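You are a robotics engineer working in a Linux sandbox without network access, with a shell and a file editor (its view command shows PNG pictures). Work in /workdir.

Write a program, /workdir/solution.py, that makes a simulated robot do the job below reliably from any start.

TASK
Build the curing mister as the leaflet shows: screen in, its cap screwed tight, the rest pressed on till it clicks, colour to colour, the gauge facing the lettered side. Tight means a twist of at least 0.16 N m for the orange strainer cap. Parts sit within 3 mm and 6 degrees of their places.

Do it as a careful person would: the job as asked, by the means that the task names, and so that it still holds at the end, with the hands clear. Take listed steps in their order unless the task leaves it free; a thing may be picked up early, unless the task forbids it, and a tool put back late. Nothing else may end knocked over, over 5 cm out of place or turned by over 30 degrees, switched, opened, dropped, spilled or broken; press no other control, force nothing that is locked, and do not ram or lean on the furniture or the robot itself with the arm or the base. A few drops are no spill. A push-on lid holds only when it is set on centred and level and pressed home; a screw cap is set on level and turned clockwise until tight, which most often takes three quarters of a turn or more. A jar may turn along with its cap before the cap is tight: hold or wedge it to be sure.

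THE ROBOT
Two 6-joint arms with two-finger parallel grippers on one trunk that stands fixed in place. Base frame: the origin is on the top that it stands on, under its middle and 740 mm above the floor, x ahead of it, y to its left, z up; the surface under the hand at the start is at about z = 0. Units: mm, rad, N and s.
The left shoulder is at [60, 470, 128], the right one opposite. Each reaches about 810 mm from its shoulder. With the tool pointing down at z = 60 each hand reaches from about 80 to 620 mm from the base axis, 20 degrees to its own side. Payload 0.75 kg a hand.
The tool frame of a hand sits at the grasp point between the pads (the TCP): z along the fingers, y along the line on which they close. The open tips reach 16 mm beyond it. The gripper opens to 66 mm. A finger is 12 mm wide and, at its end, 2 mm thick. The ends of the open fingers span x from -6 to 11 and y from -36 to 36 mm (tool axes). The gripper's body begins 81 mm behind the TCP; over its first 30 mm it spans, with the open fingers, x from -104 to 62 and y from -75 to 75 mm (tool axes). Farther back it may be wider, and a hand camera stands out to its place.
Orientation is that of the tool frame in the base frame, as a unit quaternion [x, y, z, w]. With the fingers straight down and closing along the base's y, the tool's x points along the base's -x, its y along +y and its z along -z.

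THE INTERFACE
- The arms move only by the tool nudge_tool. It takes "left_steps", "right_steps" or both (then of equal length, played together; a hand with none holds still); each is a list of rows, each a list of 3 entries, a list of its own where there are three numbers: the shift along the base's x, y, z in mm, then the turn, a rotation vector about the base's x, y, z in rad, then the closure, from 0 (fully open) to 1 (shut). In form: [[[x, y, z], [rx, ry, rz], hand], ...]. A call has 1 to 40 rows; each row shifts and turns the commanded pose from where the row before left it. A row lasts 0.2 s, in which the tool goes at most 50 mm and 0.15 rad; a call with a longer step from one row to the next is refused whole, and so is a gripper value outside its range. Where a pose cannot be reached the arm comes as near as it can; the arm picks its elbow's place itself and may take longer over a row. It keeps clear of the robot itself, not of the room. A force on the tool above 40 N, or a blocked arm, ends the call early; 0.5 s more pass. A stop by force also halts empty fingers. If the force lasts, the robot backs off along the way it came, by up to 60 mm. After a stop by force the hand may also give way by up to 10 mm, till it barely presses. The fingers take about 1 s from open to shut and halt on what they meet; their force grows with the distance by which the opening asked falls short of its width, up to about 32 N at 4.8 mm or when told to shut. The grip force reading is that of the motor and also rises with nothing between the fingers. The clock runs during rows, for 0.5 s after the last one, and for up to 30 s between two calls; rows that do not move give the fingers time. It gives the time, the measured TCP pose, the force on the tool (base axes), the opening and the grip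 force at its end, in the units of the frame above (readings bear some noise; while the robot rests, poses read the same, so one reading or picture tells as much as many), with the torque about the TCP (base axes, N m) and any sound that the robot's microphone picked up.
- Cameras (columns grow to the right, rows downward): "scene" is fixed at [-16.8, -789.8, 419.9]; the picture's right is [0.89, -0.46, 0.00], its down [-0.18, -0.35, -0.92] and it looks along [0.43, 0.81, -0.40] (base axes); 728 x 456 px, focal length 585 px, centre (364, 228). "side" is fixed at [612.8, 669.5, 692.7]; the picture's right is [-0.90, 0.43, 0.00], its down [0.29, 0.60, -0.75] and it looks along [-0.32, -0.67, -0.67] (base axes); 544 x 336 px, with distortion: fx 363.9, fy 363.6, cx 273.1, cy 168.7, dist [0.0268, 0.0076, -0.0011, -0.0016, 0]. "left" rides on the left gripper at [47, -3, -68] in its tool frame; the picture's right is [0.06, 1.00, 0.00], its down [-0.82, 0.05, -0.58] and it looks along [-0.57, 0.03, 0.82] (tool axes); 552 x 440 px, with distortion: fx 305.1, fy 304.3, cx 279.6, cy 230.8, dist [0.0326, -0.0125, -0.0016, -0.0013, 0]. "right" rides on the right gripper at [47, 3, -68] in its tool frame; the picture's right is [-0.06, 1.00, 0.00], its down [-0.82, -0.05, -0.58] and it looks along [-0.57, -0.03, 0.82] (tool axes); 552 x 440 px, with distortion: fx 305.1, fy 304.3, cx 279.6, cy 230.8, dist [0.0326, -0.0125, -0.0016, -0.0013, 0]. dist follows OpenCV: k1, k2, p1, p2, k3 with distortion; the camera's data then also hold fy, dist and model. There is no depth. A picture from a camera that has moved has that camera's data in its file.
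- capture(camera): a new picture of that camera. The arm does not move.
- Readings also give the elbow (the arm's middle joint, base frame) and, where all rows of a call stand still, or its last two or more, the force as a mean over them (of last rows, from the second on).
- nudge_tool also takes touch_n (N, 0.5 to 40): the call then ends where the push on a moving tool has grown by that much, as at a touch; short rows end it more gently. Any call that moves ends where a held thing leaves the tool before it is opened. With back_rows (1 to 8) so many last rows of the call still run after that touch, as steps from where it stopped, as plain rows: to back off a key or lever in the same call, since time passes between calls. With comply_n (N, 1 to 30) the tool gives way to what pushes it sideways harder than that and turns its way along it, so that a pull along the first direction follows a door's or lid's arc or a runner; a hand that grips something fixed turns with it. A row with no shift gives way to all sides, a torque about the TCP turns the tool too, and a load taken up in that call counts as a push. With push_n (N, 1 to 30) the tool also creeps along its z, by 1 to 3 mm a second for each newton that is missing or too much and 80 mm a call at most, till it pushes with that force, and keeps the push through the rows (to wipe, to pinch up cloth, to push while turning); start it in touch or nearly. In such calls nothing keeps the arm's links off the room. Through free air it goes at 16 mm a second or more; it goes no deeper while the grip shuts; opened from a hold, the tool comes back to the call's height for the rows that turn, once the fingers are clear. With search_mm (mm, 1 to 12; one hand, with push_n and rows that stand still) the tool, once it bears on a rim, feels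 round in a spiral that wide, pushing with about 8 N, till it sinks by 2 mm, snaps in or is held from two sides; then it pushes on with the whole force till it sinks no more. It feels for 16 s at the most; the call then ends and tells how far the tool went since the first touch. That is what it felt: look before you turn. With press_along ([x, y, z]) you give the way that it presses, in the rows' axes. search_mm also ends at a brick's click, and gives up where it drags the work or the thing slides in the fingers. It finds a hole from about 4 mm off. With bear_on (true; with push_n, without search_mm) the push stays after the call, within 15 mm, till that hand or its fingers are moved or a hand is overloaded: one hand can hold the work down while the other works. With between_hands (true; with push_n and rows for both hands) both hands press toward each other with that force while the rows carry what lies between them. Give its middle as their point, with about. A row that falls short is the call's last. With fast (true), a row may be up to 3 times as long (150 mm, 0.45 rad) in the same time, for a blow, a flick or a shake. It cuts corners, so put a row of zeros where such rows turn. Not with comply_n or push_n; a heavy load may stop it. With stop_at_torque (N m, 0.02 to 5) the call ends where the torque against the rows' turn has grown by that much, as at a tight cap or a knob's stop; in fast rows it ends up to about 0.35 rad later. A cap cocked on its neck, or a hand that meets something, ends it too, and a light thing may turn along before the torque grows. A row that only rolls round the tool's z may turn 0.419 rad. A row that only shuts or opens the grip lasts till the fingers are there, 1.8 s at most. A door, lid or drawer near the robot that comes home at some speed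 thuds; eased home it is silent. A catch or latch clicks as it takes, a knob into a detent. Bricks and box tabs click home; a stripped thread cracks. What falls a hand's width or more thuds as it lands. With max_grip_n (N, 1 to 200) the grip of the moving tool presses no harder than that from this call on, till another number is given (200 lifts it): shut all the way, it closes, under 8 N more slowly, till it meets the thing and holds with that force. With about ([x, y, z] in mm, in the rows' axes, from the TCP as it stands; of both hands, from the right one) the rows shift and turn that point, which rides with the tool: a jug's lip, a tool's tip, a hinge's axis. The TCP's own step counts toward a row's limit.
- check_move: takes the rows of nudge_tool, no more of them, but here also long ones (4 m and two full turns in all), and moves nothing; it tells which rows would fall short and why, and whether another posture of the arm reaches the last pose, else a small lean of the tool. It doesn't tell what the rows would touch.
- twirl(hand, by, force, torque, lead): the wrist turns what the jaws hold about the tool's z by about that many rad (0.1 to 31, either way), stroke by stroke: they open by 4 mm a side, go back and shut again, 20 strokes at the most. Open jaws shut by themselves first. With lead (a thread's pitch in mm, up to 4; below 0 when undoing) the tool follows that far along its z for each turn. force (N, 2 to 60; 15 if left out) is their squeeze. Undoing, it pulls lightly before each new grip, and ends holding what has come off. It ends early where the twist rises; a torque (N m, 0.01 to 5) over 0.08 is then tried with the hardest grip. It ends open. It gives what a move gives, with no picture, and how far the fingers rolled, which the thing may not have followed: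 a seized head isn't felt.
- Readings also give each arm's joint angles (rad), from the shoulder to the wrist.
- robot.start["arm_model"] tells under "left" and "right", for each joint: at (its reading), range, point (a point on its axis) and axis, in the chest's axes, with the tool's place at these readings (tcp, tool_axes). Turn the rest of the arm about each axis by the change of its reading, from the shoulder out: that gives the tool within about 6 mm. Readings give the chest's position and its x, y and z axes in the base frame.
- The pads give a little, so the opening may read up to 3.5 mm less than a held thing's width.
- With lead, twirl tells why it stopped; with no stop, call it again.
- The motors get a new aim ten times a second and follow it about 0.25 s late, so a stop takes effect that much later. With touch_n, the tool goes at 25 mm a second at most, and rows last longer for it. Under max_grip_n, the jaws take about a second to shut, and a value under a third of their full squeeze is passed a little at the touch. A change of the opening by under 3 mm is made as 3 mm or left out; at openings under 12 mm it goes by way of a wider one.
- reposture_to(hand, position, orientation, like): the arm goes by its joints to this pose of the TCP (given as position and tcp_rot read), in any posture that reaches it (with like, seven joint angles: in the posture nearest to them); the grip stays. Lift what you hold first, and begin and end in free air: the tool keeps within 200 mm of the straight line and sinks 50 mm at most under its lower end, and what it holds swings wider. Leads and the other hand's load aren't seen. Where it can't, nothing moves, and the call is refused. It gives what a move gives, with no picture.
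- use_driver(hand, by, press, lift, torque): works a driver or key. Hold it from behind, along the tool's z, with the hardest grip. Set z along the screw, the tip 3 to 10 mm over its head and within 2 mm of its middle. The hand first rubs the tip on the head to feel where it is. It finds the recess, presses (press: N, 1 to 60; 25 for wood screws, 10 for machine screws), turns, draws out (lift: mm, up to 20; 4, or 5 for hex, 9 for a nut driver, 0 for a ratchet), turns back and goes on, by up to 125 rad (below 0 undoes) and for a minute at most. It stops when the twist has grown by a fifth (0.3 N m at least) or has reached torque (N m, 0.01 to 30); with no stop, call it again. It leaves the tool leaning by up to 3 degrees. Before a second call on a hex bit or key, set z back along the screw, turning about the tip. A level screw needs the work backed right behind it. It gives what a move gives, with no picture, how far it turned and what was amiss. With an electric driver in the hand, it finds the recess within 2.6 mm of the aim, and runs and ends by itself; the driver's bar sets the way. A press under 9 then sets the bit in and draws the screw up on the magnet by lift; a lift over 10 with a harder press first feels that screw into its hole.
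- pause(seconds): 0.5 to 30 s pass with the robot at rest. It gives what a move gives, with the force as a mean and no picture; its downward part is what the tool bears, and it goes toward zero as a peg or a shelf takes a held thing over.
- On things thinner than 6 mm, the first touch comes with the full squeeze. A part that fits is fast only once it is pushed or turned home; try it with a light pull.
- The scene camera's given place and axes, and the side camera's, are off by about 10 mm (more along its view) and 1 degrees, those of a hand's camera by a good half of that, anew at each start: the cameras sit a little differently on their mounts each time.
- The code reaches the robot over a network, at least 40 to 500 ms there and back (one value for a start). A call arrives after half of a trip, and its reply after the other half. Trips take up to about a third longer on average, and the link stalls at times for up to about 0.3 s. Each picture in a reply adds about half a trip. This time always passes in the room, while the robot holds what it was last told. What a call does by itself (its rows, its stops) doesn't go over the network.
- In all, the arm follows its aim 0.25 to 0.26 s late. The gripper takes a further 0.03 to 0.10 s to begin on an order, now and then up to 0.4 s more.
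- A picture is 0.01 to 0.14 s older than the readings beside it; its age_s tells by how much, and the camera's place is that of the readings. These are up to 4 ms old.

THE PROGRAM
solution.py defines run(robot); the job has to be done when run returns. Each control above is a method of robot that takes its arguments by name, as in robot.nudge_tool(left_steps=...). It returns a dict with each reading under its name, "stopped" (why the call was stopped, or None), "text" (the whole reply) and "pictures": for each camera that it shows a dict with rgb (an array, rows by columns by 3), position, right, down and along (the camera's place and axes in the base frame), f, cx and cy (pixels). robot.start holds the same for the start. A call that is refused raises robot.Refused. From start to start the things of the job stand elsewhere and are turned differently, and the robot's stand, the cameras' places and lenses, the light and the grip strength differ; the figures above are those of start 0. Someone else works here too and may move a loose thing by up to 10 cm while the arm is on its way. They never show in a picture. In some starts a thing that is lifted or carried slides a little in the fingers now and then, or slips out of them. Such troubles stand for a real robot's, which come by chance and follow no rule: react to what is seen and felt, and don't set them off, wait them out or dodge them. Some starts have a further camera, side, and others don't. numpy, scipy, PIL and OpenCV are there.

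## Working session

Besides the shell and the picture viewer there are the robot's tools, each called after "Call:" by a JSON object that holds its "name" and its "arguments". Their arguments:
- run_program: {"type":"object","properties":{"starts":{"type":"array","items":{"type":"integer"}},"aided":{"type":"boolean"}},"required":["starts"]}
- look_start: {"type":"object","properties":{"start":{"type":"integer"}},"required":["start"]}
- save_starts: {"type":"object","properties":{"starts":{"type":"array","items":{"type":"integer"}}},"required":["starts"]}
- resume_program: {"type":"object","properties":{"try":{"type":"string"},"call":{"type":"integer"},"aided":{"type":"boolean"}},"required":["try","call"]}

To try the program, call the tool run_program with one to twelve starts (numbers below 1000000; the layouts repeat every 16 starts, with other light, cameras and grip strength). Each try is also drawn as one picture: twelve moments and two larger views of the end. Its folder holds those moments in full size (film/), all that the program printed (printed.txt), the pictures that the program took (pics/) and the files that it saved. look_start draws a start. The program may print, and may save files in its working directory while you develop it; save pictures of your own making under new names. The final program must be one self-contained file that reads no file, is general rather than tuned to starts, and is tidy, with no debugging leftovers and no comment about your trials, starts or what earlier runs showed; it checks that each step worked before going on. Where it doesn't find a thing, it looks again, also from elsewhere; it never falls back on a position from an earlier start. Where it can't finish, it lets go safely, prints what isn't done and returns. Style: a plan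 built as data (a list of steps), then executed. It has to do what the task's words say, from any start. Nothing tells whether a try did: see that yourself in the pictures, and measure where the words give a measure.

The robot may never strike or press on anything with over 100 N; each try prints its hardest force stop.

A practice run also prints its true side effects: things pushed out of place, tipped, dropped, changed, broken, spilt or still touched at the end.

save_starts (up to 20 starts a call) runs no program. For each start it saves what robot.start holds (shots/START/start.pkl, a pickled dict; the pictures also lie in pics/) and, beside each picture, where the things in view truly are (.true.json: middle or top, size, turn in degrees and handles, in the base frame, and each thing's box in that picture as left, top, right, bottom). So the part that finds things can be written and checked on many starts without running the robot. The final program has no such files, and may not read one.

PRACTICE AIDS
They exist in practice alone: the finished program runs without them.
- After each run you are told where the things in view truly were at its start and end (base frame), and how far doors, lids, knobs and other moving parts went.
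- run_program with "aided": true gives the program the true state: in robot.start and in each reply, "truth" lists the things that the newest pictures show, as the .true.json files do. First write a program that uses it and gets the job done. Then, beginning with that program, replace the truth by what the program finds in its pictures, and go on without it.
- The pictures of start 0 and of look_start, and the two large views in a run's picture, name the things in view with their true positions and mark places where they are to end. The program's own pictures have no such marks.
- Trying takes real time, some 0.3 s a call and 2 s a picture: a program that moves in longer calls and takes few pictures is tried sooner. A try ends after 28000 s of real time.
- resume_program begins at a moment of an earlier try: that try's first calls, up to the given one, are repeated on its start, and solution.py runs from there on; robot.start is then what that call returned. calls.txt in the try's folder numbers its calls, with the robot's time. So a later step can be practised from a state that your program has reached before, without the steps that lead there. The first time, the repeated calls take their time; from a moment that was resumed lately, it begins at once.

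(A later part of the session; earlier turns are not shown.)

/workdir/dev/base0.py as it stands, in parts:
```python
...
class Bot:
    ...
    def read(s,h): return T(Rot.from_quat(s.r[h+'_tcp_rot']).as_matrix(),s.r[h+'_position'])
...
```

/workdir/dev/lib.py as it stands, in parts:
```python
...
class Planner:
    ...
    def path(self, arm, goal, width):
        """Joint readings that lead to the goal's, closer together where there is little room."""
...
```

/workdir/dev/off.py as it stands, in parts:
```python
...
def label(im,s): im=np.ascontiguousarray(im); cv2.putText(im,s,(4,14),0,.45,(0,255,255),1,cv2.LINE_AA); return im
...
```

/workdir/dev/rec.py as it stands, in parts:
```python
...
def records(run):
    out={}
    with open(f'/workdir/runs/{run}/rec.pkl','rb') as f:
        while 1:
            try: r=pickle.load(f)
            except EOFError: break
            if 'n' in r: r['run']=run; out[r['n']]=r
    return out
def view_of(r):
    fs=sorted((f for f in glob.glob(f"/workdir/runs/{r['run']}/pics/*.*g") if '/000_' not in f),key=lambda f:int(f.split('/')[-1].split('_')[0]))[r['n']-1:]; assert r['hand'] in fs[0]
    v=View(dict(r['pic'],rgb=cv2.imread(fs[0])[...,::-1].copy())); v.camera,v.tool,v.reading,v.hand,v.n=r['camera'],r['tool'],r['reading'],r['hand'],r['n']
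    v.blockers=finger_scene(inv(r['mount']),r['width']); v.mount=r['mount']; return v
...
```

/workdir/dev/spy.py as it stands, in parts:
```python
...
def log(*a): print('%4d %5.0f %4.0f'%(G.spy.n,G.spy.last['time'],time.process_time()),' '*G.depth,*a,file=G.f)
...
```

```bash
cd /workdir && sed -n 455,660p runs/018_start39/log.txt | cut -c1-190
```

```text
 706  1426   59    wiggle_to> over [0.2 1.1 3.5] entry 10.5 F [-1.5, -2.4, 4.8] T [-0.15, 0.06, -0.04] w 27.4
 706  1426   59   press_home lean 22 q2 1.01
 707  1427   59    push over [-0.   1.   0.5] tilt [ 0.2  0.2 -0.2] F [3.7, 8.6, 12.7] T [-0.32, 0.16, -0.02] w 27.4
 708  1428   59    push over [0.  0.6 0.4] tilt [-0.1 -0.  -0.1] F [-1.8, -6.8, 9.9] T [0.7, -0.58, 0.09] w 27.4
 709  1430   59    !! stopped None heard snap
 709  1430   59    push over [-0.   0.6 -0.5] tilt [-0.   0.3 -0.3] F [-2.0, -5.7, 13.4] T [0.8, -0.57, 0.22] w 27.4
 709  1430   59   press_home> True
 709  1430   59   let_go F [-2.0, -5.7, 13.4] T [0.8, -0.57, 0.22] w 27.4
 714  1436   60     take_in> #150 True sup 0.86 n 805 chi 1 moved [-0.   0.1  0.  -0. ]
 714  1436   60    fit_on_seat> #150 [ 0.9  0.9 -1.3  0.8  0.2  0. ]
 714  1436   60   sits_right> True err [ 8.6  1.2 -0.8] tilt 0/0 TRUE off [ 1. -0.  0.] tilt 0 yaw -76 blk [340.0, 97.0] -17.0
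 714  1436   60  press_on> DONE red knob
 714  1436   60  press_on hose tail
 714  1436   60   inspect hose tail
 720  1450   60    locate> #152 hose tail 0.81 err [ 8.8  3.3 -2.3] tilt 96/97
 720  1450   60   route> left lean -44 r 10 cost 3.3 spot None
 720  1450   60   pick hose tail
 723  1460   60    judge #153 0.82 moved [-0.9 -0.4  1.1  1.5 -0.4  0.1] err [ 8.   2.9 -1.8] tilt 98/97
 724  1462   61    settle> True [-0.9  0.4  0.3]
 725  1464   61    settle> True [-0.1  0.3  0.9]
 728  1468   61    find_in_hand> #154 sup 0.81 n 93 change [ 0.8  0.2 -0.9 -0.2  0.8 -0.2] y 0.2 w 19.4 err [ 7.7  1.7 -1.4] tilt 97/97
 728  1468   61   lower_onto 
 731  1483   62    find_in_hand> #155 sup 0.88 n 93 change [-0.1 -0.1  0.1  0.1 -0.1  0.1] y 0.1 w 19.4 err [ 7.5  0.4 -1.3] tilt 1/1
 731  1483   62    take_in> #155 True sup 0.76 n 489 chi 1 moved [-0.1 -0.1  0.1 -0. ]
 733  1485   62    find_in_hand> #156 sup 0.85 n 47 change [ 0.2  0.   0.5 -0.   0.5 -0. ] y 0.1 w 19.4 err [ 8.4  0.7 -1. ] tilt 0/0
 733  1485   62    take_in> #156 True sup 0.78 n 303 chi 1 moved [ 0.   0.1  0.5 -0. ]
 735  1488   62    settle> True [ 0.2  0.  -1.6]
 736  1493   62    wiggle_to> over [0.3 0.8 4.4] entry 10.5 F [1.5, -4.9, 4.5] T [0.18, 0.03, 0.12] w 19.4
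 736  1493   62   press_home lean 43 q2 1.16
 737  1494   62    push over [0.2 0.8 0.8] tilt [-0.2  0.   0.2] F [2.0, -8.5, 13.2] T [0.52, 0.11, 0.26] w 19.4
 738  1495   62    push over [0.2 0.8 0.7] tilt [-0.3  0.1 -0.1] F [-3.6, 6.6, 22.2] T [0.61, -0.2, 0.14] w 19.4
 739  1496   62    push over [0.2 0.7 0.6] tilt [-1.   0.8  0.3] F [-0.9, -2.6, 31.1] T [0.95, -0.34, 0.23] w 19.4
 740  1497   62    !! stopped stopped in row 2 (left hand): the force on the tool passed its limit at 44 N (the readings are from after the stop); the commanded pose is now the measured one 
 740  1497   62    push over [0.5 0.7 0.7] tilt [-1.1  0.7  0.4] F [-1.1, 1.7, 0.3] T [-0.31, 0.04, -0.15] w 19.4
 740  1497   62   press_home> False
 743  1502   62   lower_onto 
 745  1503   62    find_in_hand> #157 sup 0.90 n 72 change [ 0.  -0.  -0.4  0.   0.3  0. ] y 0.1 w 19.4 err [ 8.3  0.8 -1.1] tilt 2/1
 745  1503   63    take_in> #157 True sup 0.82 n 581 chi 3 moved [ 0.3 -0.1  0.3  0. ]
 747  1506   63    find_in_hand> #158 sup 0.91 n 67 change [-0.1 -0.  -0.   0.  -0.1  0. ] y 0.1 w 19.4 err [ 8.2  0.8 -1.4] tilt 1/1
 747  1506   63    take_in> #158 True sup 0.76 n 345 chi 0 moved [ 0.  -0.1 -0.  -0. ]
 753  1513   63    settle> False [-0.1 -0.6  0.3]
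 754  1518   63    wiggle_to> over [-0.4  0.9  3.6] entry 10.5 F [-1.8, 9.6, 0.6] T [-0.4, 0.07, -0.2] w 19.4
 754  1518   63   press_home lean 42 q2 1.14
 755  1519   63    push over [-0.4  0.8  1.1] tilt [-0.1  0.   0.3] F [2.1, -7.0, 15.0] T [0.49, -0.05, 0.19] w 19.4
 756  1520   63    push over [-0.2  0.7  1. ] tilt [-0.4 -0.1  0.1] F [2.3, -8.2, 22.9] T [0.76, -0.25, 0.29] w 19.4
 757  1521   63    push over [-0.3  0.6  1. ] tilt [-0.7  0.2  0.4] F [0.9, -4.8, 32.3] T [0.97, -0.34, 0.28] w 19.4
 758  1522   63    push over [-0.2  0.6  1. ] tilt [-1.   0.5  0.4] F [-1.1, 7.6, 37.3] T [0.97, -0.52, 0.19] w 19.4
 759  1523   63    !! stopped stopped in row 2 (left hand): the force on the tool passed its limit at 50 N (the readings are from after the stop); the commanded pose is now the measured one 
 759  1523   63    push over [0.3 0.6 1.3] tilt [-1.3  0.4  0.5] F [-1.6, 3.3, -0.3] T [-0.28, 0.06, -0.13] w 19.4
 759  1523   63   press_home> False
 762  1528   63   lower_onto 
 764  1529   63    find_in_hand> #159 sup 0.91 n 66 change [ 0.   0.  -0.1 -0.   0.1 -0. ] y 0.1 w 19.4 err [ 8.   0.1 -0.7] tilt 0/1
 764  1529   63    take_in> #159 True sup 0.77 n 548 chi 0 moved [ 0. -0.  0.  0.]
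 766  1532   63    find_in_hand> #160 sup 0.93 n 41 change [ 1.   0.3  0.9 -0.3  1.8 -0.3] y 0.4 w 19.4 err [ 8.1  0.9 -0.4] tilt 2/1
 766  1532   63    take_in> #160 True sup 0.76 n 284 chi 1 moved [-0.   0.   0.3  0. ]
 769  1536   63    settle> True [ 0.1  0.3 -0.4]
 770  1541   63    wiggle_to> over [0.3 2.3 3.4] entry 10.5 F [2.5, -3.2, 3.6] T [-0.04, 0.11, -0.01] w 19.4
 770  1541   63   press_home lean 40 q2 1.15
 771  1542   64    push over [0.4 2.3 1.1] tilt [-0.2 -0.3  0.2] F [1.9, -3.1, 14.3] T [0.3, -0.01, 0.11] w 19.4
 772  1543   64    push over [0.4 2.3 0.9] tilt [-0.4 -0.3  0.1] F [-1.1, 0.6, 23.8] T [0.59, -0.4, 0.18] w 19.4
 773  1544   64    push over [0.5 2.1 1. ] tilt [-0.9  0.1  0.4] F [1.0, -3.7, 31.6] T [0.88, -0.47, 0.24] w 19.4
 774  1546   64    !! stopped stopped in row 3 (left hand): the force on the tool passed its limit at 44 N (the readings are from after the stop); the commanded pose is now the measured one 
 774  1546   64    push over [0.9 1.9 1.3] tilt [-1.3 -0.1  0.2] F [-0.8, 4.1, 0.3] T [-0.35, 0.06, -0.13] w 19.4
 774  1546   64   press_home> False
 777  1550   64   SETBACK in press_on it does not click
 777  1550   64  recover 
 780  1555   64   put_aside 
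 780  1555   64    set_down [293.14 218.61  24.57]
 783  1568   64     settle> True [ 0.7 -0.1  0.8]
 785  1571   64     let_go F [-15.4, 10.0, 9.7] T [0.2, 0.0, -0.05] w 19.4
 790  1577   64     judge #161 0.75 moved [-0.2 -1.1 -1.6 -0.1  0.8 -0.3] err [ 7.8  1.4 -2.2] tilt 98/97
 790  1577   64  press_on drain cap
 790  1577   64   inspect drain cap
 795  1590   65    locate> #163 drain cap 0.93 err [ 8.7  1.2 -1.2] tilt 0/0
 795  1590   65   route> left lean 0 r 9 cost 0.8 spot None
 795  1590   65   pick drain cap
 798  1600   65    judge #164 0.96 moved [-0.3 -0.4  0.6  0.   0.2 -0. ] err [ 8.4  0.8 -0.6] tilt 0/0
 799  1602   65    settle> True [-0.  -0.4  2.2]
 801  1605   65    settle> True [-0.7  0.2 -0. ]
 804  1609   65    find_in_hand> #165 sup 0.88 n 92 change [ 0.7  0.1 -0.9 -0.1 -2.  -0. ] y 0.1 w 17.6 err [8.7 0.4 0.3] tilt 2/0
 804  1609   65   lower_onto 
 806  1614   65    find_in_hand> #166 sup 0.87 n 89 change [ 0.   0.  -0.1 -0.1 -0.1 -0. ] y 0.1 w 17.6 err [8.5 0.1 0.1] tilt 1/2
 806  1614   66    take_in> #166 True sup 0.77 n 146 chi 14 moved [-0.3 -0.  -1.3 -0.1]
 808  1616   66    find_in_hand> #167 sup 0.85 n 82 change [-0.   0.1  0.1 -0.2  0.2 -0. ] y 0.2 w 17.6 err [8.3 0.5 0.1] tilt 0/2
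 808  1616   66    take_in> #167 True sup 0.85 n 104 chi 5 moved [-0.  -0.3 -0.4 -0.2]
 814  1623   66    settle> False [ 0.1  0.4 -3.1]
 815  1627   66    wiggle_to> over [0.3 0.8 3.5] entry 10.5 F [1.4, -0.2, 3.6] T [-0.32, -0.03, 0.02] w 17.6
 815  1627   66   press_home lean 2 q2 1.76
 816  1628   66    !! stopped None heard snap
 816  1628   66    push over [0.4 0.7 0.6] tilt [-0.3 -0.1 -0. ] F [2.6, -4.9, 13.2] T [0.37, 0.24, 0.02] w 17.6
 816  1628   66   press_home> True
 816  1628   66   let_go F [2.6, -4.9, 13.2] T [0.37, 0.24, 0.02] w 17.6
 821  1634   66     take_in> #168 True sup 0.88 n 142 chi 25 moved [-0.2 -0.4 -1.2 -0.3]
 821  1634   66    fit_on_seat> #168 [-0.1  0.1 -0.2 -0.2  0.   0. ]
 821  1634   66   sits_right> True err [ 8.6  0.6 -0.2] tilt 0/0 TRUE off [ 1. -0.  0.] tilt 0 yaw 2 blk [341.0, 95.0] -17.0
 821  1634   66  press_on> DONE drain cap
 821  1634   66  press_on hose tail
 821  1634   66   route> left lean -44 r 10 cost 3.1 spot None
 821  1634   66   pick hose tail
 823  1641   67    judge #169 0.76 moved [ 0.4 -0.4  0.1  0.  -0.2  0.1] err [ 8.2  1.  -1.9] tilt 98/97
 824  1643   67    settle> True [-0.   1.1 -0.4]
 827  1647   67    settle> True [ 0.6 -0.2 -0.3]
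 830  1650   67    find_in_hand> #170 sup 0.87 n 92 change [ 0.2  0.  -0.3 -0.4  0.9 -0.4] y 0.0 w 19.4 err [ 8.5  1.1 -1.3] tilt 97/96
 830  1650   67   lower_onto 
 833  1661   68    find_in_hand> #171 sup 0.79 n 68 change [ 0.3  0.5 -0.1 -0.4  0.3 -0.4] y 0.5 w 19.4 err [ 9.   0.8 -1.6] tilt 1/0
 833  1661   68    take_in> #171 True sup 0.81 n 603 chi 1 moved [ 0.1 -0.1  0.1 -0. ]
 835  1664   68    find_in_hand> #172 sup 0.86 n 59 change [-0.2 -0.4 -0.1  0.4 -0.2  0.4] y 0.1 w 19.4 err [ 8.4  1.3 -0.7] tilt 1/1
 835  1664   68    take_in> #172 True sup 0.77 n 298 chi 0 moved [0.  0.  0.1 0. ]
 836  1666   68    settle> True [ 0.3  0.5 -0. ]
 837  1670   68    wiggle_to> over [0.3 0.8 5.3] entry 10.5 F [0.2, -4.7, 5.2] T [0.38, 0.16, 0.22] w 19.4
 837  1670   68   press_home lean 43 q2 1.12
 838  1672   68    push over [0.1 0.3 0.6] tilt [-0.3 -0.   0.1] F [1.9, -10.5, 13.9] T [0.55, 0.14, 0.22] w 19.4
 839  1673   68    push over [0.1 0.2 0.4] tilt [-0.7  0.2  0. ] F [0.7, -7.3, 22.8] T [0.75, -0.19, 0.3] w 19.4
 840  1674   68    push over [ 0.3 -0.6 -1.8] tilt [-1.3  0.6  0.2] F [-1.2, 2.5, 26.6] T [0.68, -0.34, 0.23] w 19.1
 841  1675   68    push over [ 0.2 -0.7 -1.9] tilt [-1.5  0.6  0.4] F [0.2, -4.9, 38.2] T [1.08, -0.43, 0.25] w 18.7
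 842  1676   68    !! stopped stopped in row 2 (left hand): the force on the tool passed its limit at 50 N (the readings are from after the stop); the commanded pose is now the measured one 
 842  1676   68    push over [ 0.4 -0.9 -1.9] tilt [-1.7  0.8  0.5] F [-0.9, 1.5, -0.4] T [-0.35, 0.08, -0.11] w 18.7
 842  1676   68   press_home> False
 845  1681   68   lower_onto 
 847  1682   68    find_in_hand> #173 sup 0.85 n 68 change [ 2.7  0.  -1.4  0.1  1.9  0.1] y 0.1 w 18.7 err [ 8.2  0.8 -0.9] tilt 2/2
 847  1682   68    take_in> #173 True sup 0.80 n 602 chi 1 moved [ 0.1 -0.1  0.   0. ]
 849  1685   68    find_in_hand> #174 sup 0.84 n 69 change [-0.1  0.  -0.  -0.  -0.2 -0. ] y 0.1 w 18.7 err [ 8.5  0.7 -1.3] tilt 0/1
 849  1685   69    take_in> #174 True sup 0.80 n 283 chi 0 moved [ 0.  0. -0.  0.]
 853  1690   69    settle> True [ 0.3 -0.3 -0.7]
 854  1695   69    wiggle_to> over [0.  0.5 4.5] entry 10.5 F [-2.0, 7.1, 1.9] T [-0.45, 0.06, -0.17] w 18.7
 854  1695   69   press_home lean 42 q2 1.13
 855  1696   69    push over [-0.3  0.2  0.9] tilt [-0.4 -0.   0.3] F [-0.9, -0.2, 10.9] T [0.26, 0.05, 0.11] w 18.7
 856  1697   69    push over [-0.4  0.2  0.9] tilt [-0.6  0.1  0.2] F [1.3, -8.0, 21.7] T [0.75, -0.29, 0.25] w 18.7
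 857  1698   69    push over [-0.3  0.1  0.9] tilt [-0.6  0.3  0.4] F [-0.6, 2.9, 30.1] T [0.82, -0.41, 0.24] w 18.7
 858  1700   69    !! stopped stopped in row 2 (left hand): the force on the tool passed its limit at 44 N (the readings are from after the stop); the commanded pose is now the measured one 
 858  1700   69    push over [-0.   0.1  1. ] tilt [-1.1  0.4  0.4] F [-0.7, 0.2, 0.1] T [-0.2, 0.06, -0.08] w 18.7
 858  1700   69   press_home> False
 861  1704   69   lower_onto 
 863  1706   69    find_in_hand> #175 sup 0.82 n 73 change [ 0.2 -0.   0.   0.   0.3  0. ] y 0.1 w 18.7 err [ 8.   0.6 -1.1] tilt 0/1
 863  1706   69    take_in> #175 True sup 0.78 n 552 chi 1 moved [ 0.1 -0.1 -0.2 -0. ]
 865  1708   69    find_in_hand> #176 sup 0.87 n 67 change [-0.   0.1  0.1 -0.   0.  -0. ] y 0.1 w 18.7 err [ 8.5  1.1 -1.2] tilt 0/0
 865  1708   69    take_in> #176 True sup 0.81 n 288 chi 0 moved [0. 0. 0. 0.]
 866  1710   69    settle> True [ 0.5 -0.1  0.4]
 867  1714   69    wiggle_to> over [-0.8  1.1  3.8] entry 10.5 F [2.6, -5.0, 3.8] T [0.0, 0.09, 0.01] w 18.7
 867  1714   69   press_home lean 42 q2 1.15
 868  1716   69    push over [-0.7  0.8  0.9] tilt [-0.2 -0.1 -0.1] F [5.2, -16.9, 15.0] T [0.55, 0.19, 0.27] w 18.7
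 869  1717   69    push over [-0.8  0.9  0.8] tilt [-0.6  0.2 -0.2] F [1.6, -9.6, 23.7] T [0.82, -0.12, 0.2] w 18.7
 870  1718   69    push over [-0.7  0.7  0.9] tilt [-1.   0.5  0. ] F [-2.4, 11.7, 29.6] T [0.96, -0.24, 0.15] w 18.7
 871  1719   69    !! stopped stopped in row 2 (left hand): the force on the tool passed its limit at 45 N (the readings are from after the stop); the commanded pose is now the measured one 
 871  1719   69    push over [-0.1  0.7  1.2] tilt [-1.6  0.8  0.3] F [0.1, 1.3, 0.5] T [-0.22, 0.1, -0.09] w 18.7
 871  1719   69   press_home> False
 874  1724   69   SETBACK in press_on it does not click
 874  1724   69  recover 
 877  1729   69   put_aside 
 877  1729   69    set_down [219.93 243.24  24.57]
 879  1740   70     settle> True [-1.   0.3  0.8]
 881  1743   70     let_go F [-0.6, 2.7, 15.0] T [0.15, 0.0, -0.1] w 18.7
 886  1749   70     judge #177 0.72 moved [ 0.2 -3.1 -1.1 -0.1  0.4  1.2] err [ 8.5  1.4 -1.5] tilt 97/97
 886  1749   70  press_on hose tail
 886  1749   70   route> left lean -44 r 10 cost 3.0 spot None
 886  1749   70   pick hose tail
 888  1751   70    judge #178 0.71 moved [ 0.2 -0.2 -0.3 -0.   0.   0. ] err [ 8.6  1.2 -1.8] tilt 97/97
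 889  1753   70    settle> True [ 0.9 -0.3  0.6]
 890  1754   70    settle> True [ 0.1 -0.2  1.1]
 893  1758   70    find_in_hand> #179 sup 0.74 n 96 change [-0.1  0.7  0.  -1.   0.8 -1. ] y 0.7 w 19.8 err [ 7.8  1.5 -0.9] tilt 97/96
 893  1758   70   lower_onto 
 895  1767   71    find_in_hand> #180 sup 0.69 n 62 change [ 0.9  0.2 -0.1 -0.2  1.1 -0.2] y 0.9 w 19.4 err [8.8 0.3 0. ] tilt 1/1
 895  1767   71    take_in> #180 True sup 0.77 n 537 chi 1 moved [ 0.1 -0.1  0.1 -0. ]
 897  1770   71    find_in_hand> #181 sup 0.59 n 34 change [ 3.1  0.4 -1.6 -0.6  3.9 -0.5] y 1.3 w 19.4 err [9.  0.6 2.5] tilt 4/1
 897  1770   71    take_in> #181 True sup 0.79 n 282 chi 2 moved [-0.   0.  -0.1  0. ]
 903  1777   72    settle> False [ 0.4 -0.6  2.8]
 904  1782   72    wiggle_to> over [ 0.7 -0.3 15.6] entry 10.5 F [-0.5, -11.9, 21.8] T [0.41, -0.02, 0.18] w 19.4
 905  1786   72    wiggle_to> over [ 0.6 -0.4 15.2] entry 10.5 F [-0.3, -10.1, 22.1] T [0.35, -0.19, 0.14] w 19.4
 907  1788   72    find_in_hand> #182 sup 0.65 n 31 change [-0.5 -0.4  1.8  1.1  0.8  0.9] y 0.9 w 19.4 err [9.  0.5 0.9] tilt 2/4
 907  1788   72    take_in> #182 True sup 0.73 n 219 chi 1 moved [ 0.   0.1 -0.1  0. ]
 913  1795   72    settle> False [0.1 0.6 0.6]
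 914  1800   72    wiggle_to> over [ 1.3 -1.1 13.1] entry 10.5 F [-4.4, 4.7, 16.7] T [0.25, -0.08, 0.13] w 19.4
 915  1804   72    wiggle_to> over [ 1.6 -1.3 12.6] entry 10.5 F [-3.3, 1.3, 18.1] T [-0.1, -0.14, -0.2] w 19.4
 917  1805   72    find_in_hand> #183 sup 0.80 n 40 change [-0.4 -0.7 -0.3  1.4  3.3  0.9] y 0.2 w 19.4 err [8.8 0.3 0.4] tilt 3/3
 917  1805   72    take_in> #183 True sup 0.82 n 179 chi 1 moved [ 0.   0.  -0.2  0. ]
 922  1812   72    settle> True [ 0.6 -0.1 -0.8]
 923  1816   72    wiggle_to> over [0.2 1.9 2.1] entry 10.5 F [0.3, -4.1, 8.7] T [0.11, 0.01, 0.03] w 19.4
 923  1816   72   press_home lean 35 q2 1.29
 924  1817   72    push over [0.2 1.7 1.8] tilt [-0.  -0.1 -0.1] F [-0.1, -4.6, 19.4] T [0.52, 0.06, 0.24] w 19.4
 925  1818   72    !! stopped None heard snap
 925  1818   72    push over [0.1 1.4 0.9] tilt [-0.2  0.   0.1] F [-2.2, -2.2, 26.3] T [0.7, -0.34, 0.14] w 19.4
 925  1818   72   press_home> True
 925  1818   72   let_go F [-2.2, -2.2, 26.3] T [0.7, -0.34, 0.14] w 19.4
 930  1824   72     take_in> #184 True sup 0.82 n 250 chi 3 moved [ 0.   0.2  0.4 -0. ]
 930  1824   72    fit_on_seat> #184 [-1.4  0.1  5.4  2.2 -0.9 -0. ]
 933  1831   73     take_in> #185 True sup 0.86 n 1148 chi 1 moved [0.  0.1 0.1 0. ]
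 933  1831   73    fit_on_seat> #185 [-0.1  0.1  0.1 -0.1  0.5  0. ]
 933  1831   73   sits_right> True err [ 7.5  0.7 -0.3] tilt 0/0 TRUE off [ 2. -0.  0.] tilt 0 yaw -85 blk [341.0, 95.0] -17.0
 933  1831   73  press_on> DONE hose tail
 934  1836   73  END
```

```bash
cd /workdir && cat > tools/presses.py <<'E'
import re,sys,glob
rows=[]
for d in sorted(sum([glob.glob('/workdir/runs/'+a+'*') for a in sys.argv[1:]],[])):
    try: L=open(d+'/log.txt').read().split('\n')
    except: continue
    part=None
    for i,l in enumerate(L):
        m=re.search(r'press_on (.*)',l)
        if m and 'SETBACK' not in l: part=m.group(1)
        m=re.search(r'press_home lean (\S+) q2 (\S+)',l)
        if m:
            seq=[]
            for k in L[i+1:i+14]:
                p=re.search(r'push over \[(.*?)\].*F \[(.*?)\]',k)
                if p: seq.append('%.1f/%.0f'%(float(p.group(1).split()[2]),float(p.group(2).split(',')[2])))
                if 'press_home>' in k: res=k.split()[-1]; break
            rows.append((part.split()[-1],part,d.split('/')[-1],m.group(1),m.group(2),res,' '.join(seq)))
for r in sorted(rows): print('%-14s %-12s lean %3s q2 %s %-5s %s'%r[1:])
E
python3 tools/presses.py 018 017 016
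```

```text
drain cap      016_start10  lean  22 q2 1.84 True  0.8/13 -0.2/12
drain cap      018_start32  lean  22 q2 1.75 True  -0.3/10 -1.3/10
drain cap      018_start33  lean   8 q2 2.08 True  0.5/14 0.1/20
drain cap      018_start34  lean  10 q2 1.14 True  0.7/10 -0.7/15
drain cap      018_start35  lean  21 q2 1.73 True  0.4/11 -0.6/10
drain cap      018_start36  lean   2 q2 1.32 True  0.0/10 -0.8/16
drain cap      018_start37  lean  21 q2 1.16 True  0.7/13
drain cap      018_start38  lean  21 q2 1.66 True  0.3/11 -0.6/10
drain cap      018_start39  lean   2 q2 1.76 True  0.6/13
gauge          018_start32  lean   5 q2 1.31 True  3.8/21
gauge          018_start33  lean  12 q2 1.67 True  0.9/9 0.9/14 0.8/16 -0.2/20
gauge          018_start36  lean  46 q2 1.35 True  1.0/12 0.1/16
gauge          018_start37  lean  44 q2 1.98 True  2.4/10 1.1/13 0.7/16
gauge          018_start38  lean  11 q2 1.16 True  1.4/16 1.2/21 0.3/22
gauge          018_start39  lean  66 q2 2.12 True  1.8/12 0.5/20
green knob     016_start10  lean   2 q2 1.30 True  0.0/15 -0.7/17
green knob     018_start32  lean  10 q2 2.20 True  0.9/14 0.6/16 -0.3/24
green knob     018_start33  lean   9 q2 1.17 True  0.4/11 -0.3/15
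green knob     018_start34  lean  32 q2 2.14 True  0.3/11 0.0/11 -0.8/18
green knob     018_start35  lean  10 q2 1.88 True  0.6/12 0.3/14 -0.7/18
green knob     018_start36  lean  11 q2 1.41 True  0.3/14 -0.5/16
green knob     018_start37  lean  52 q2 0.83 True  0.9/10 0.8/12 -0.1/19
green knob     018_start38  lean  11 q2 1.26 True  0.6/8 0.2/17 -0.4/20
green knob     018_start39  lean  33 q2 1.14 True  0.6/11 0.3/12 -0.4/19
red knob       016_start10  lean  10 q2 0.92 True  0.0/17 0.5/7 -0.5/16
red knob       018_start32  lean  10 q2 1.83 True  -0.0/11 -1.1/18
red knob       018_start33  lean  21 q2 1.01 True  0.5/14 0.4/18 -0.4/-4
red knob       018_start34  lean  23 q2 1.37 True  0.7/11 -0.6/19
red knob       018_start35  lean  10 q2 1.74 True  0.2/11 -0.8/18
red knob       018_start36  lean  33 q2 1.03 True  -0.8/12 -1.2/12 -2.2/15
red knob       018_start37  lean  21 q2 0.96 True  -0.4/14 -1.3/14
red knob       018_start39  lean  22 q2 1.01 True  0.5/13 0.4/10 -0.5/13
yellow knob    018_start32  lean  41 q2 1.88 True  -0.6/12 -1.7/20
yellow knob    018_start33  lean  11 q2 1.02 True  -0.6/7
yellow knob    018_start34  lean  43 q2 1.46 True  -0.0/18
yellow knob    018_start35  lean  20 q2 1.91 True  0.1/11 -0.3/15 -0.8/19
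yellow knob    018_start36  lean  20 q2 1.11 True  0.2/6 -0.3/14 -1.3/26
yellow knob    018_start37  lean  42 q2 1.01 True  0.5/4 0.5/15 -0.8/20
yellow knob    018_start38  lean   3 q2 0.92 True  -0.9/16
yellow knob    018_start39  lean  22 q2 1.05 True  0.8/15 0.5/11 -0.0/24
green nozzle   016_start3   lean  64 q2 1.04 True  0.7/12
green nozzle   018_start32  lean  46 q2 1.26 True  5.3/16 0.9/18
green nozzle   018_start33  lean  31 q2 1.06 True  4.5/10 1.1/8
green nozzle   018_start34  lean  30 q2 1.43 True  4.1/19 0.7/12
green nozzle   018_start35  lean  64 q2 1.16 True  2.3/11 -0.8/20
green nozzle   018_start36  lean  11 q2 1.56 True  0.6/13
green nozzle   018_start37  lean   2 q2 1.09 True  1.5/18
green nozzle   018_start38  lean   2 q2 1.21 True  1.4/19
green nozzle   018_start39  lean  33 q2 1.39 True  4.4/18 0.3/16
red nozzle     018_start32  lean  66 q2 0.98 True  5.5/14 1.5/19
red nozzle     018_start33  lean  44 q2 0.90 True  4.5/16 0.6/15
red nozzle     018_start34  lean  65 q2 1.16 True  4.8/13 0.4/18
red nozzle     018_start35  lean  44 q2 1.54 True  4.1/15 -0.2/13
red nozzle     018_start36  lean  44 q2 1.62 True  3.7/15 -0.8/15
red nozzle     018_start37  lean  65 q2 1.02 True  -0.1/8
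red nozzle     018_start39  lean  65 q2 1.08 True  1.3/11
yellow nozzle  018_start32  lean  43 q2 1.02 True  4.8/18 0.6/10
yellow nozzle  018_start33  lean  54 q2 1.06 True  0.8/11
yellow nozzle  018_start34  lean   1 q2 1.13 True  0.2/22
yellow nozzle  018_start36  lean  65 q2 1.15 True  4.7/15 0.6/20
yellow nozzle  018_start37  lean  43 q2 0.91 True  5.1/11 0.8/16
yellow nozzle  018_start39  lean  47 q2 1.91 True  5.6/12 1.6/16
green riser    016_start3   lean  36 q2 1.83 True  2.9/10 2.6/15 1.3/22
green riser    018_start32  lean  35 q2 1.19 True  2.4/12 2.4/12 1.3/19
green riser    018_start33  lean  35 q2 1.47 True  2.4/12 2.7/16 1.5/17
green riser    018_start34  lean  33 q2 1.70 True  0.8/10 -0.2/15
green riser    018_start35  lean  32 q2 1.79 True  2.3/12 2.0/14 1.2/19
green riser    018_start36  lean  45 q2 1.14 True  1.6/7 1.3/11 0.9/18 -0.6/23
green riser    018_start37  lean  45 q2 1.13 True  1.1/10 -0.2/23
green riser    018_start38  lean  34 q2 1.17 True  2.2/16 1.0/23
green riser    018_start39  lean  54 q2 1.16 True  2.0/10 0.9/14
red riser      018_start32  lean  42 q2 1.02 True  2.2/10 1.9/15 1.7/20 0.2/22
red riser      018_start33  lean  54 q2 1.02 True  1.4/12 0.5/18
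red riser      018_start34  lean  41 q2 1.08 True  0.4/11
red riser      018_start35  lean  35 q2 1.41 True  1.6/14 0.5/13
red riser      018_start36  lean  44 q2 1.68 True  1.8/10 1.4/13 1.4/18 0.3/24
red riser      018_start37  lean  41 q2 1.34 True  1.7/9 0.3/12
red riser      018_start39  lean  45 q2 1.17 True  0.3/11 -0.9/12
yellow riser   018_start32  lean  35 q2 1.00 True  2.3/9 1.3/19
yellow riser   018_start33  lean  36 q2 1.32 True  2.4/9 2.2/14 1.4/20
yellow riser   018_start34  lean  35 q2 1.61 True  1.8/10 1.5/12 0.4/18
yellow riser   018_start35  lean  36 q2 1.63 True  2.9/10 1.7/13
yellow riser   018_start36  lean  35 q2 1.81 True  1.9/15 1.1/18
yellow riser   018_start37  lean  48 q2 1.15 True  1.7/7 1.6/12 0.2/16
yellow riser   018_start38  lean  34 q2 1.13 True  2.5/16 1.5/21
yellow riser   018_start39  lean  34 q2 0.79 True  6.2/17 5.5/16 0.7/20
hose tail      018_start32  lean  47 q2 1.40 True  -1.3/13 -2.5/21
hose tail      018_start33  lean  44 q2 1.59 True  0.6/14 -0.2/20
hose tail      018_start34  lean  32 q2 1.80 True  -0.5/7 -2.7/8 -3.0/14 -3.4/17 -4.3/24
hose tail      018_start35  lean  48 q2 1.41 True  0.0/12 -1.3/21
hose tail      018_start36  lean  43 q2 1.14 True  -2.3/10 -2.5/17 -3.6/23
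hose tail      018_start37  lean   9 q2 1.02 True  2.5/14 2.7/14 2.3/14 -0.2/29
hose tail      018_start38  lean  33 q2 1.95 True  1.4/9 1.1/14 0.4/16 -1.0/24
hose tail      018_start39  lean  35 q2 1.29 True  1.8/19 0.9/26
hose tail      018_start39  lean  40 q2 1.15 False 1.1/14 0.9/24 1.0/32 1.3/0
hose tail      018_start39  lean  42 q2 1.13 False 0.9/11 0.9/22 0.9/30 1.0/0
hose tail      018_start39  lean  42 q2 1.14 False 1.1/15 1.0/23 1.0/32 1.0/37 1.3/-0
hose tail      018_start39  lean  42 q2 1.15 False 0.9/15 0.8/24 0.9/30 1.2/0
hose tail      018_start39  lean  43 q2 1.12 False 0.6/14 0.4/23 -1.8/27 -1.9/38 -1.9/-0
hose tail      018_start39  lean  43 q2 1.16 False 0.8/13 0.7/22 0.6/31 0.7/0
```

```bash
cd /workdir && ls runs/018_start39 runs/018_start39/film | head -40; cat dev/off.py; cat > /tmp/a.py <<'E'
import sys; sys.path.insert(0,'/workdir/dev')
from rec import *
R=records('018_start39')
ims=[]
for n in (155,156,160,172,183,184):
    v=view_of(R[n]); ims.append(label(v.rgb[...,::-1].clip(0,255).astype(np.uint8).copy(),'#%d'%n))
cv2.imwrite('/workdir/view/m.png',np.vstack([np.hstack(ims[:3]),np.hstack(ims[3:])]))
E
python3 /tmp/a.py
```

```text
runs/018_start39:
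calls.txt
film
film.png
log.txt
pics
printed.txt
rec.pkl
solution.py

runs/018_start39/film:
00_0s.png
01_50s.png
02_93s.png
03_175s.png
04_275s.png
05_438s.png
06_612s.png
07_850s.png
08_1046s.png
09_1294s.png
10_1518s.png
11_1836s.png
import sys,pickle,glob,time; sys.path[:0]=['/workdir/dev','/workdir/tools']
from lib import *
np.set_printoptions(linewidth=200,suppress=True,precision=2)
BLOCK=block_shape()
def tcp(r,h): return frame(Rotation.from_quat(r[h+'_tcp_rot']).as_matrix(),r[h+'_position'])
def overlay(v,scene,scale=1,col=(255,0,255)):
    im=cv2.resize(v.rgb[...,::-1].clip(0,255).astype(np.uint8),None,fx=scale,fy=scale,interpolation=cv2.INTER_CUBIC)
    sc=[(s,inv(v.camera)@p) for s,p in scene]
    for k in range(len(sc)):
        P=visible_edges(v,[sc[k]]+sc[:k]+sc[k+1:]+v.blockers)[0]
        for u in v.pixels(apply(sc[k][1],P)): cv2.circle(im,tuple(np.round((u+.5)*scale-.5).astype(int)),0,col,-1)
    return im
def sheet(ims,cols,out='/workdir/view/m.png'):
    ims=list(ims); h=max(i.shape[0] for i in ims); w=max(i.shape[1] for i in ims)
    M=np.zeros((-(-len(ims)//cols)*h,cols*w,3),np.uint8)
    for k,i in enumerate(ims): M[k//cols*h:k//cols*h+i.shape[0],k%cols*w:k%cols*w+i.shape[1]]=i
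    cv2.imwrite(out,M)
def label(im,s): im=np.ascontiguousarray(im); cv2.putText(im,s,(4,14),0,.45,(0,255,255),1,cv2.LINE_AA); return im
def load(run,verbose=True,tags=('survey','block')):
    L=[e for e in pickle.load(open(f'/workdir/runs/{run}/log.pkl','rb')) if e['tag'] in tags]
    V=[View(e['pic']) for e in L]; mount={}; cal=Calibration()
    for h in SIDES:
        k=[i for i,e in enumerate(L) if e['cam']==h]; nom=inv(tcp(L[k[0]]['r'],h))@V[k[0]].reported
        mount[h]=fit_mount([V[i] for i in k[:2]],[L[i]['r'][h+'_width'] for i in k[:2]],nom)
        for i in k: v=V[i]; v.hand=h; v.reading=v.reported@inv(nom); v.blockers=finger_scene(inv(mount[h]),L[i]['r'][h+'_width'])
    def upd():
        for v in V: v.tool=cal.true_tool(v.hand,v.reading); v.camera=v.tool@mount[v.hand]
    upd(); first=True; seen=set()
    for e,v in zip(L,V):
        if e['tag']!='block': continue
        t=time.time()
        f=search_block(BLOCK,v,()) if v.hand not in seen else fit_edges(BLOCK,cal.block,[v],stiffness((15,15,15,4,4,4)),reaches=(12,8,5,3,2,2))
        if f.support<.6: f=search_block(BLOCK,v,())
        if first: cal.restart_block(f.pose); first=False
        ok=f.support>.6 and cal.observe(v.hand,v.reading,v.tool,f); upd()
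        if ok: seen.add(v.hand)
        v.block=inv(v.camera)@cal.block
        if verbose: print('  ',v.hand,'sup %.2f n %d'%(f.support,f.count),ok,'chi %.1f'%getattr(cal,'surprise',-1),'%.2fs'%(time.time()-t))
    return L,V,cal
if __name__=='__main__':
    ims=[]
    for run in sorted(glob.glob('/workdir/runs/008*')):
        run=run.split('/')[-1]; L,V,cal=load(run,len(sys.argv)>1); t=[x for e in L for x in e['truth'] if x['name']=='mister block'][0]
        print(run,cal.block[:3,3]-t['centre'],(wrap(heading(cal.block[:,0])-t['yaw']*DEG)/DEG).round(2),'L',cal.state[:6]/DEG,cal.state[6:9],'R',cal.state[12:18]/DEG,cal.state[18:21])
        ims.append(label(cv2.resize(overlay(V[4],[(BLOCK,cal.block)]),None,fx=.8,fy=.8,interpolation=cv2.INTER_AREA),run))
    sheet(ims,4)
```

View /workdir/view/m.png

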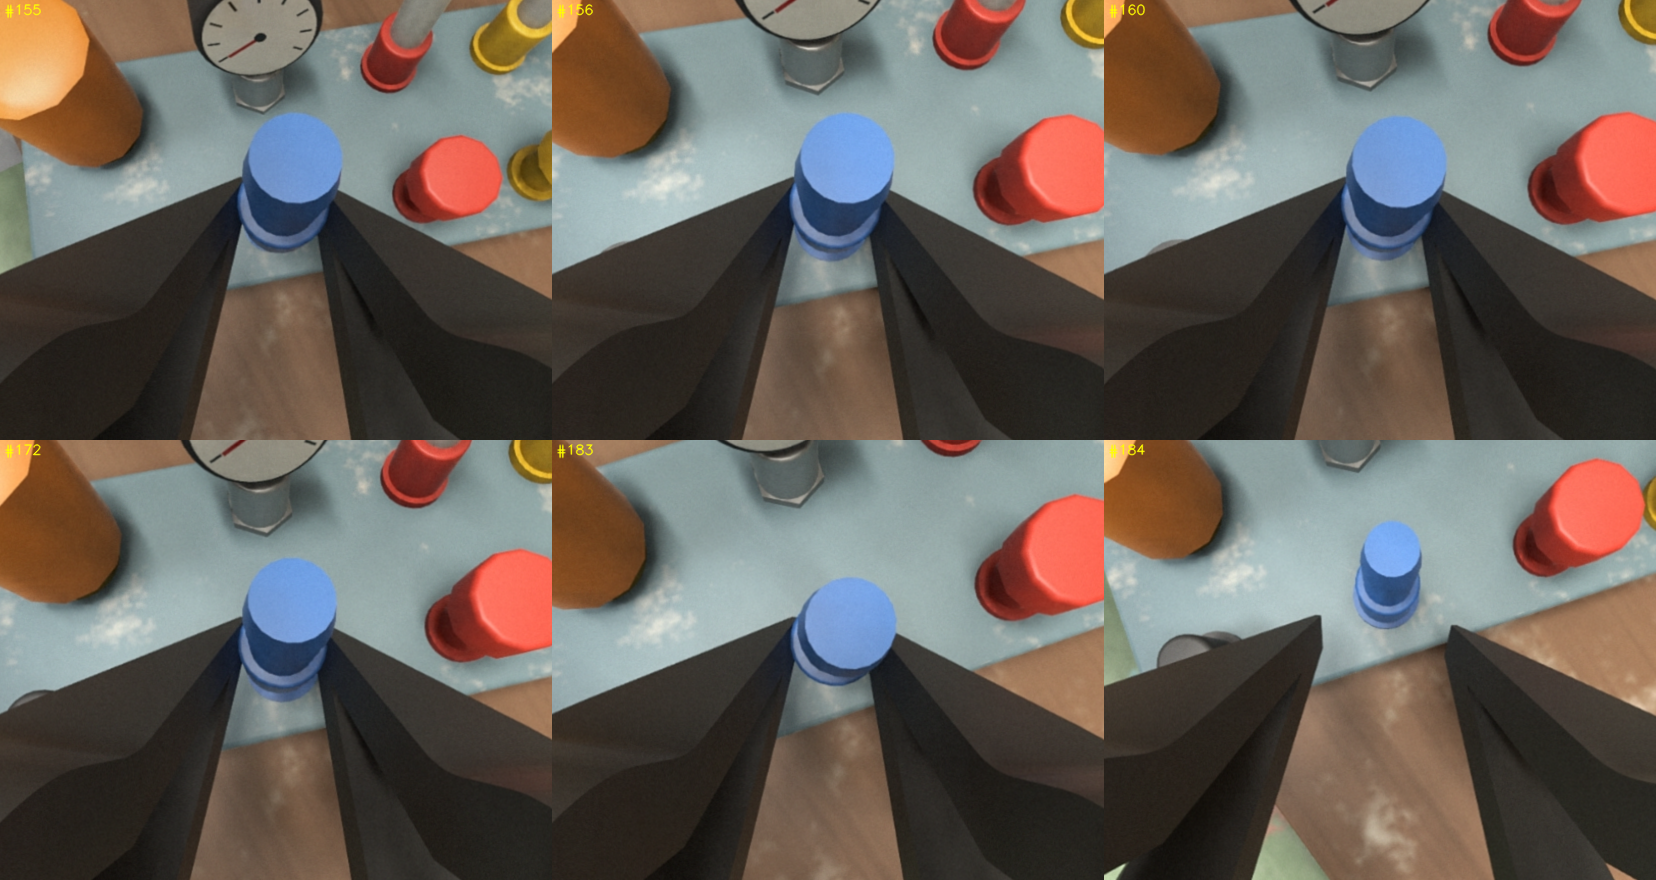

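View /workdir/runs/018_start39/film/10_1518s.png

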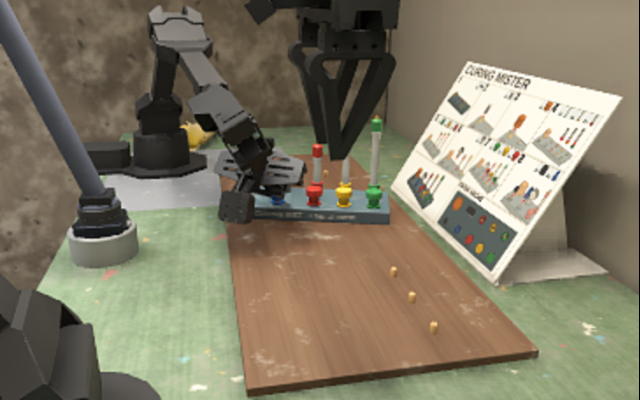

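```bash
cd /workdir && cat src/20_shapes.py | sed -n 120,182p; grep -n "PAD" src/20_shapes.py | head
```

```text
    bound = norm(middle) ** 2 - cones[:, 6] ** 2 / 4 - cones[:, 7:9].max(1) ** 2
    which, ray = np.nonzero(middle @ rays.T > np.sqrt(np.maximum(bound, 0))[:, None])
    cones, way = cones[which], rays[ray]
    base, axis, length = cones[:, :3], cones[:, 3:6], cones[:, 6]
    along, offset = (way * axis).sum(1) + 1e-12, (base * axis).sum(1)
    slope = (cones[:, 8] - cones[:, 7]) / length
    radius = cones[:, 7] - slope * offset
    a = 1 - along ** 2 * (1 + slope ** 2) + 1e-12
    b = along * offset - (way * base).sum(1) - radius * slope * along
    square = b ** 2 - a * (norm(base) ** 2 - offset ** 2 - radius ** 2)
    first, second = (-b - np.sqrt(abs(square))) / a, (-b + np.sqrt(abs(square))) / a
    caps = np.array([offset, offset + length]) / along
    near = np.maximum(np.where((a > 0) | (slope * along > 0), first, -np.inf), caps.min(0))
    far = np.minimum(np.where((a > 0) | (slope * along <= 0), second, np.inf), caps.max(0))
    hits = np.nonzero((square > 0) & (near < far) & (near > 0))[0]
    hits = hits[np.argsort(-near[hits])]
    depth[ray[hits]], material[ray[hits]], item[ray[hits]] = near[hits], cones[hits, 9], cones[hits, 10]
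    for index, (shape, pose) in enumerate(scene):
        for (hull_material, _), planes in zip(shape.hulls, shape.planes):
            normals = rotate(pose, planes[:, :3])
            facing = normals @ rays.T + 1e-12
            reach = (normals @ pose[:3, 3] - planes[:, 3])[:, None] / facing
            near, far = np.where(facing < 0, reach, -np.inf).max(0), np.where(facing > 0, reach, np.inf).min(0)
            hits = (near < far) & (near > 0) & (near < depth)
            depth[hits], material[hits], item[hits] = near[hits], hull_material, index
    return depth, material, item


def finger_shape(side):
    """One finger in the tool frame, with the gripper shut."""
    tip = [(7.4, 17), (-2.5, 17), (1.3, -1)]
    profiles = [tip + [(15.7, -25), (5.7, -25)], [(15.7, -25), (5.7, -25), (8.8, -42), (18.2, -38)],
                [(18.2, -38), (8.8, -42), (18, -51), (24.9, -45), (26.2, -51), (21.7, -57), (17, -55)],
                [(2.5, 17)] + tip[1:] + [(-17.6, -48.3), (-26.3, -48.3)],
                [(-17.6, -48.3), (-26.3, -48.3), (-31, -62), (-23, -62)],
                [(21.7, -57), (17, -55), (-25, -60), (-25, -75), (18, -75)]]
    return Shape(hulls=[("finger", [(x, side * (PAD_SLOPE * (FINGER_TIP - z) + thickness), z) for x, z in profile
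                                    for thickness in (0, min(20, 1.9 + 0.44 * (FINGER_TIP - z)))])
                        for profile in profiles], edge_step=0.6)


FINGER_TIP, PAD_SLOPE, PAD = 17.0, 0.102, np.array([2.5, 0, 11])
FINGERS = {side: finger_shape(side) for side in (1, -1)}


def finger_outline(width):
    """Points and directions along the finger edges that stand out against any background."""
    points, ways = [], []
    for side in (1, -1):
        def corner(x, z, outer=False):
            back = FINGER_TIP - z
            return np.array([x, side * (width / 2 + (1.9 + 0.442 * back if outer else PAD_SLOPE * back)), z])

        for start, end, way, shares in ((corner(7.4, 17), corner(-2.5, 17), -1, np.linspace(0.2, 0.8, 8)),
                                        (corner(-2.5, 17), corner(-25.1, -45), -1, np.linspace(0.04, 0.9, 25)),
                                        (corner(7.4, 17, True), corner(15.8, -25, True), 1, np.linspace(0.04, 0.9, 25))):
            points.append(start + (end - start) * shares[:, None])
            ways.append(np.tile(unit(end - start) * way * side, (len(shares), 1)))
    return np.vstack(points), np.vstack(ways)


def finger_scene(tool, width):
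    return [(shape, tool @ shift(y=side * width / 2)) for side, shape in FINGERS.items()]
156:    return Shape(hulls=[("finger", [(x, side * (PAD_SLOPE * (FINGER_TIP - z) + thickness), z) for x, z in profile
161:FINGER_TIP, PAD_SLOPE, PAD = 17.0, 0.102, np.array([2.5, 0, 11])
171:            return np.array([x, side * (width / 2 + (1.9 + 0.442 * back if outer else PAD_SLOPE * back)), z])
```

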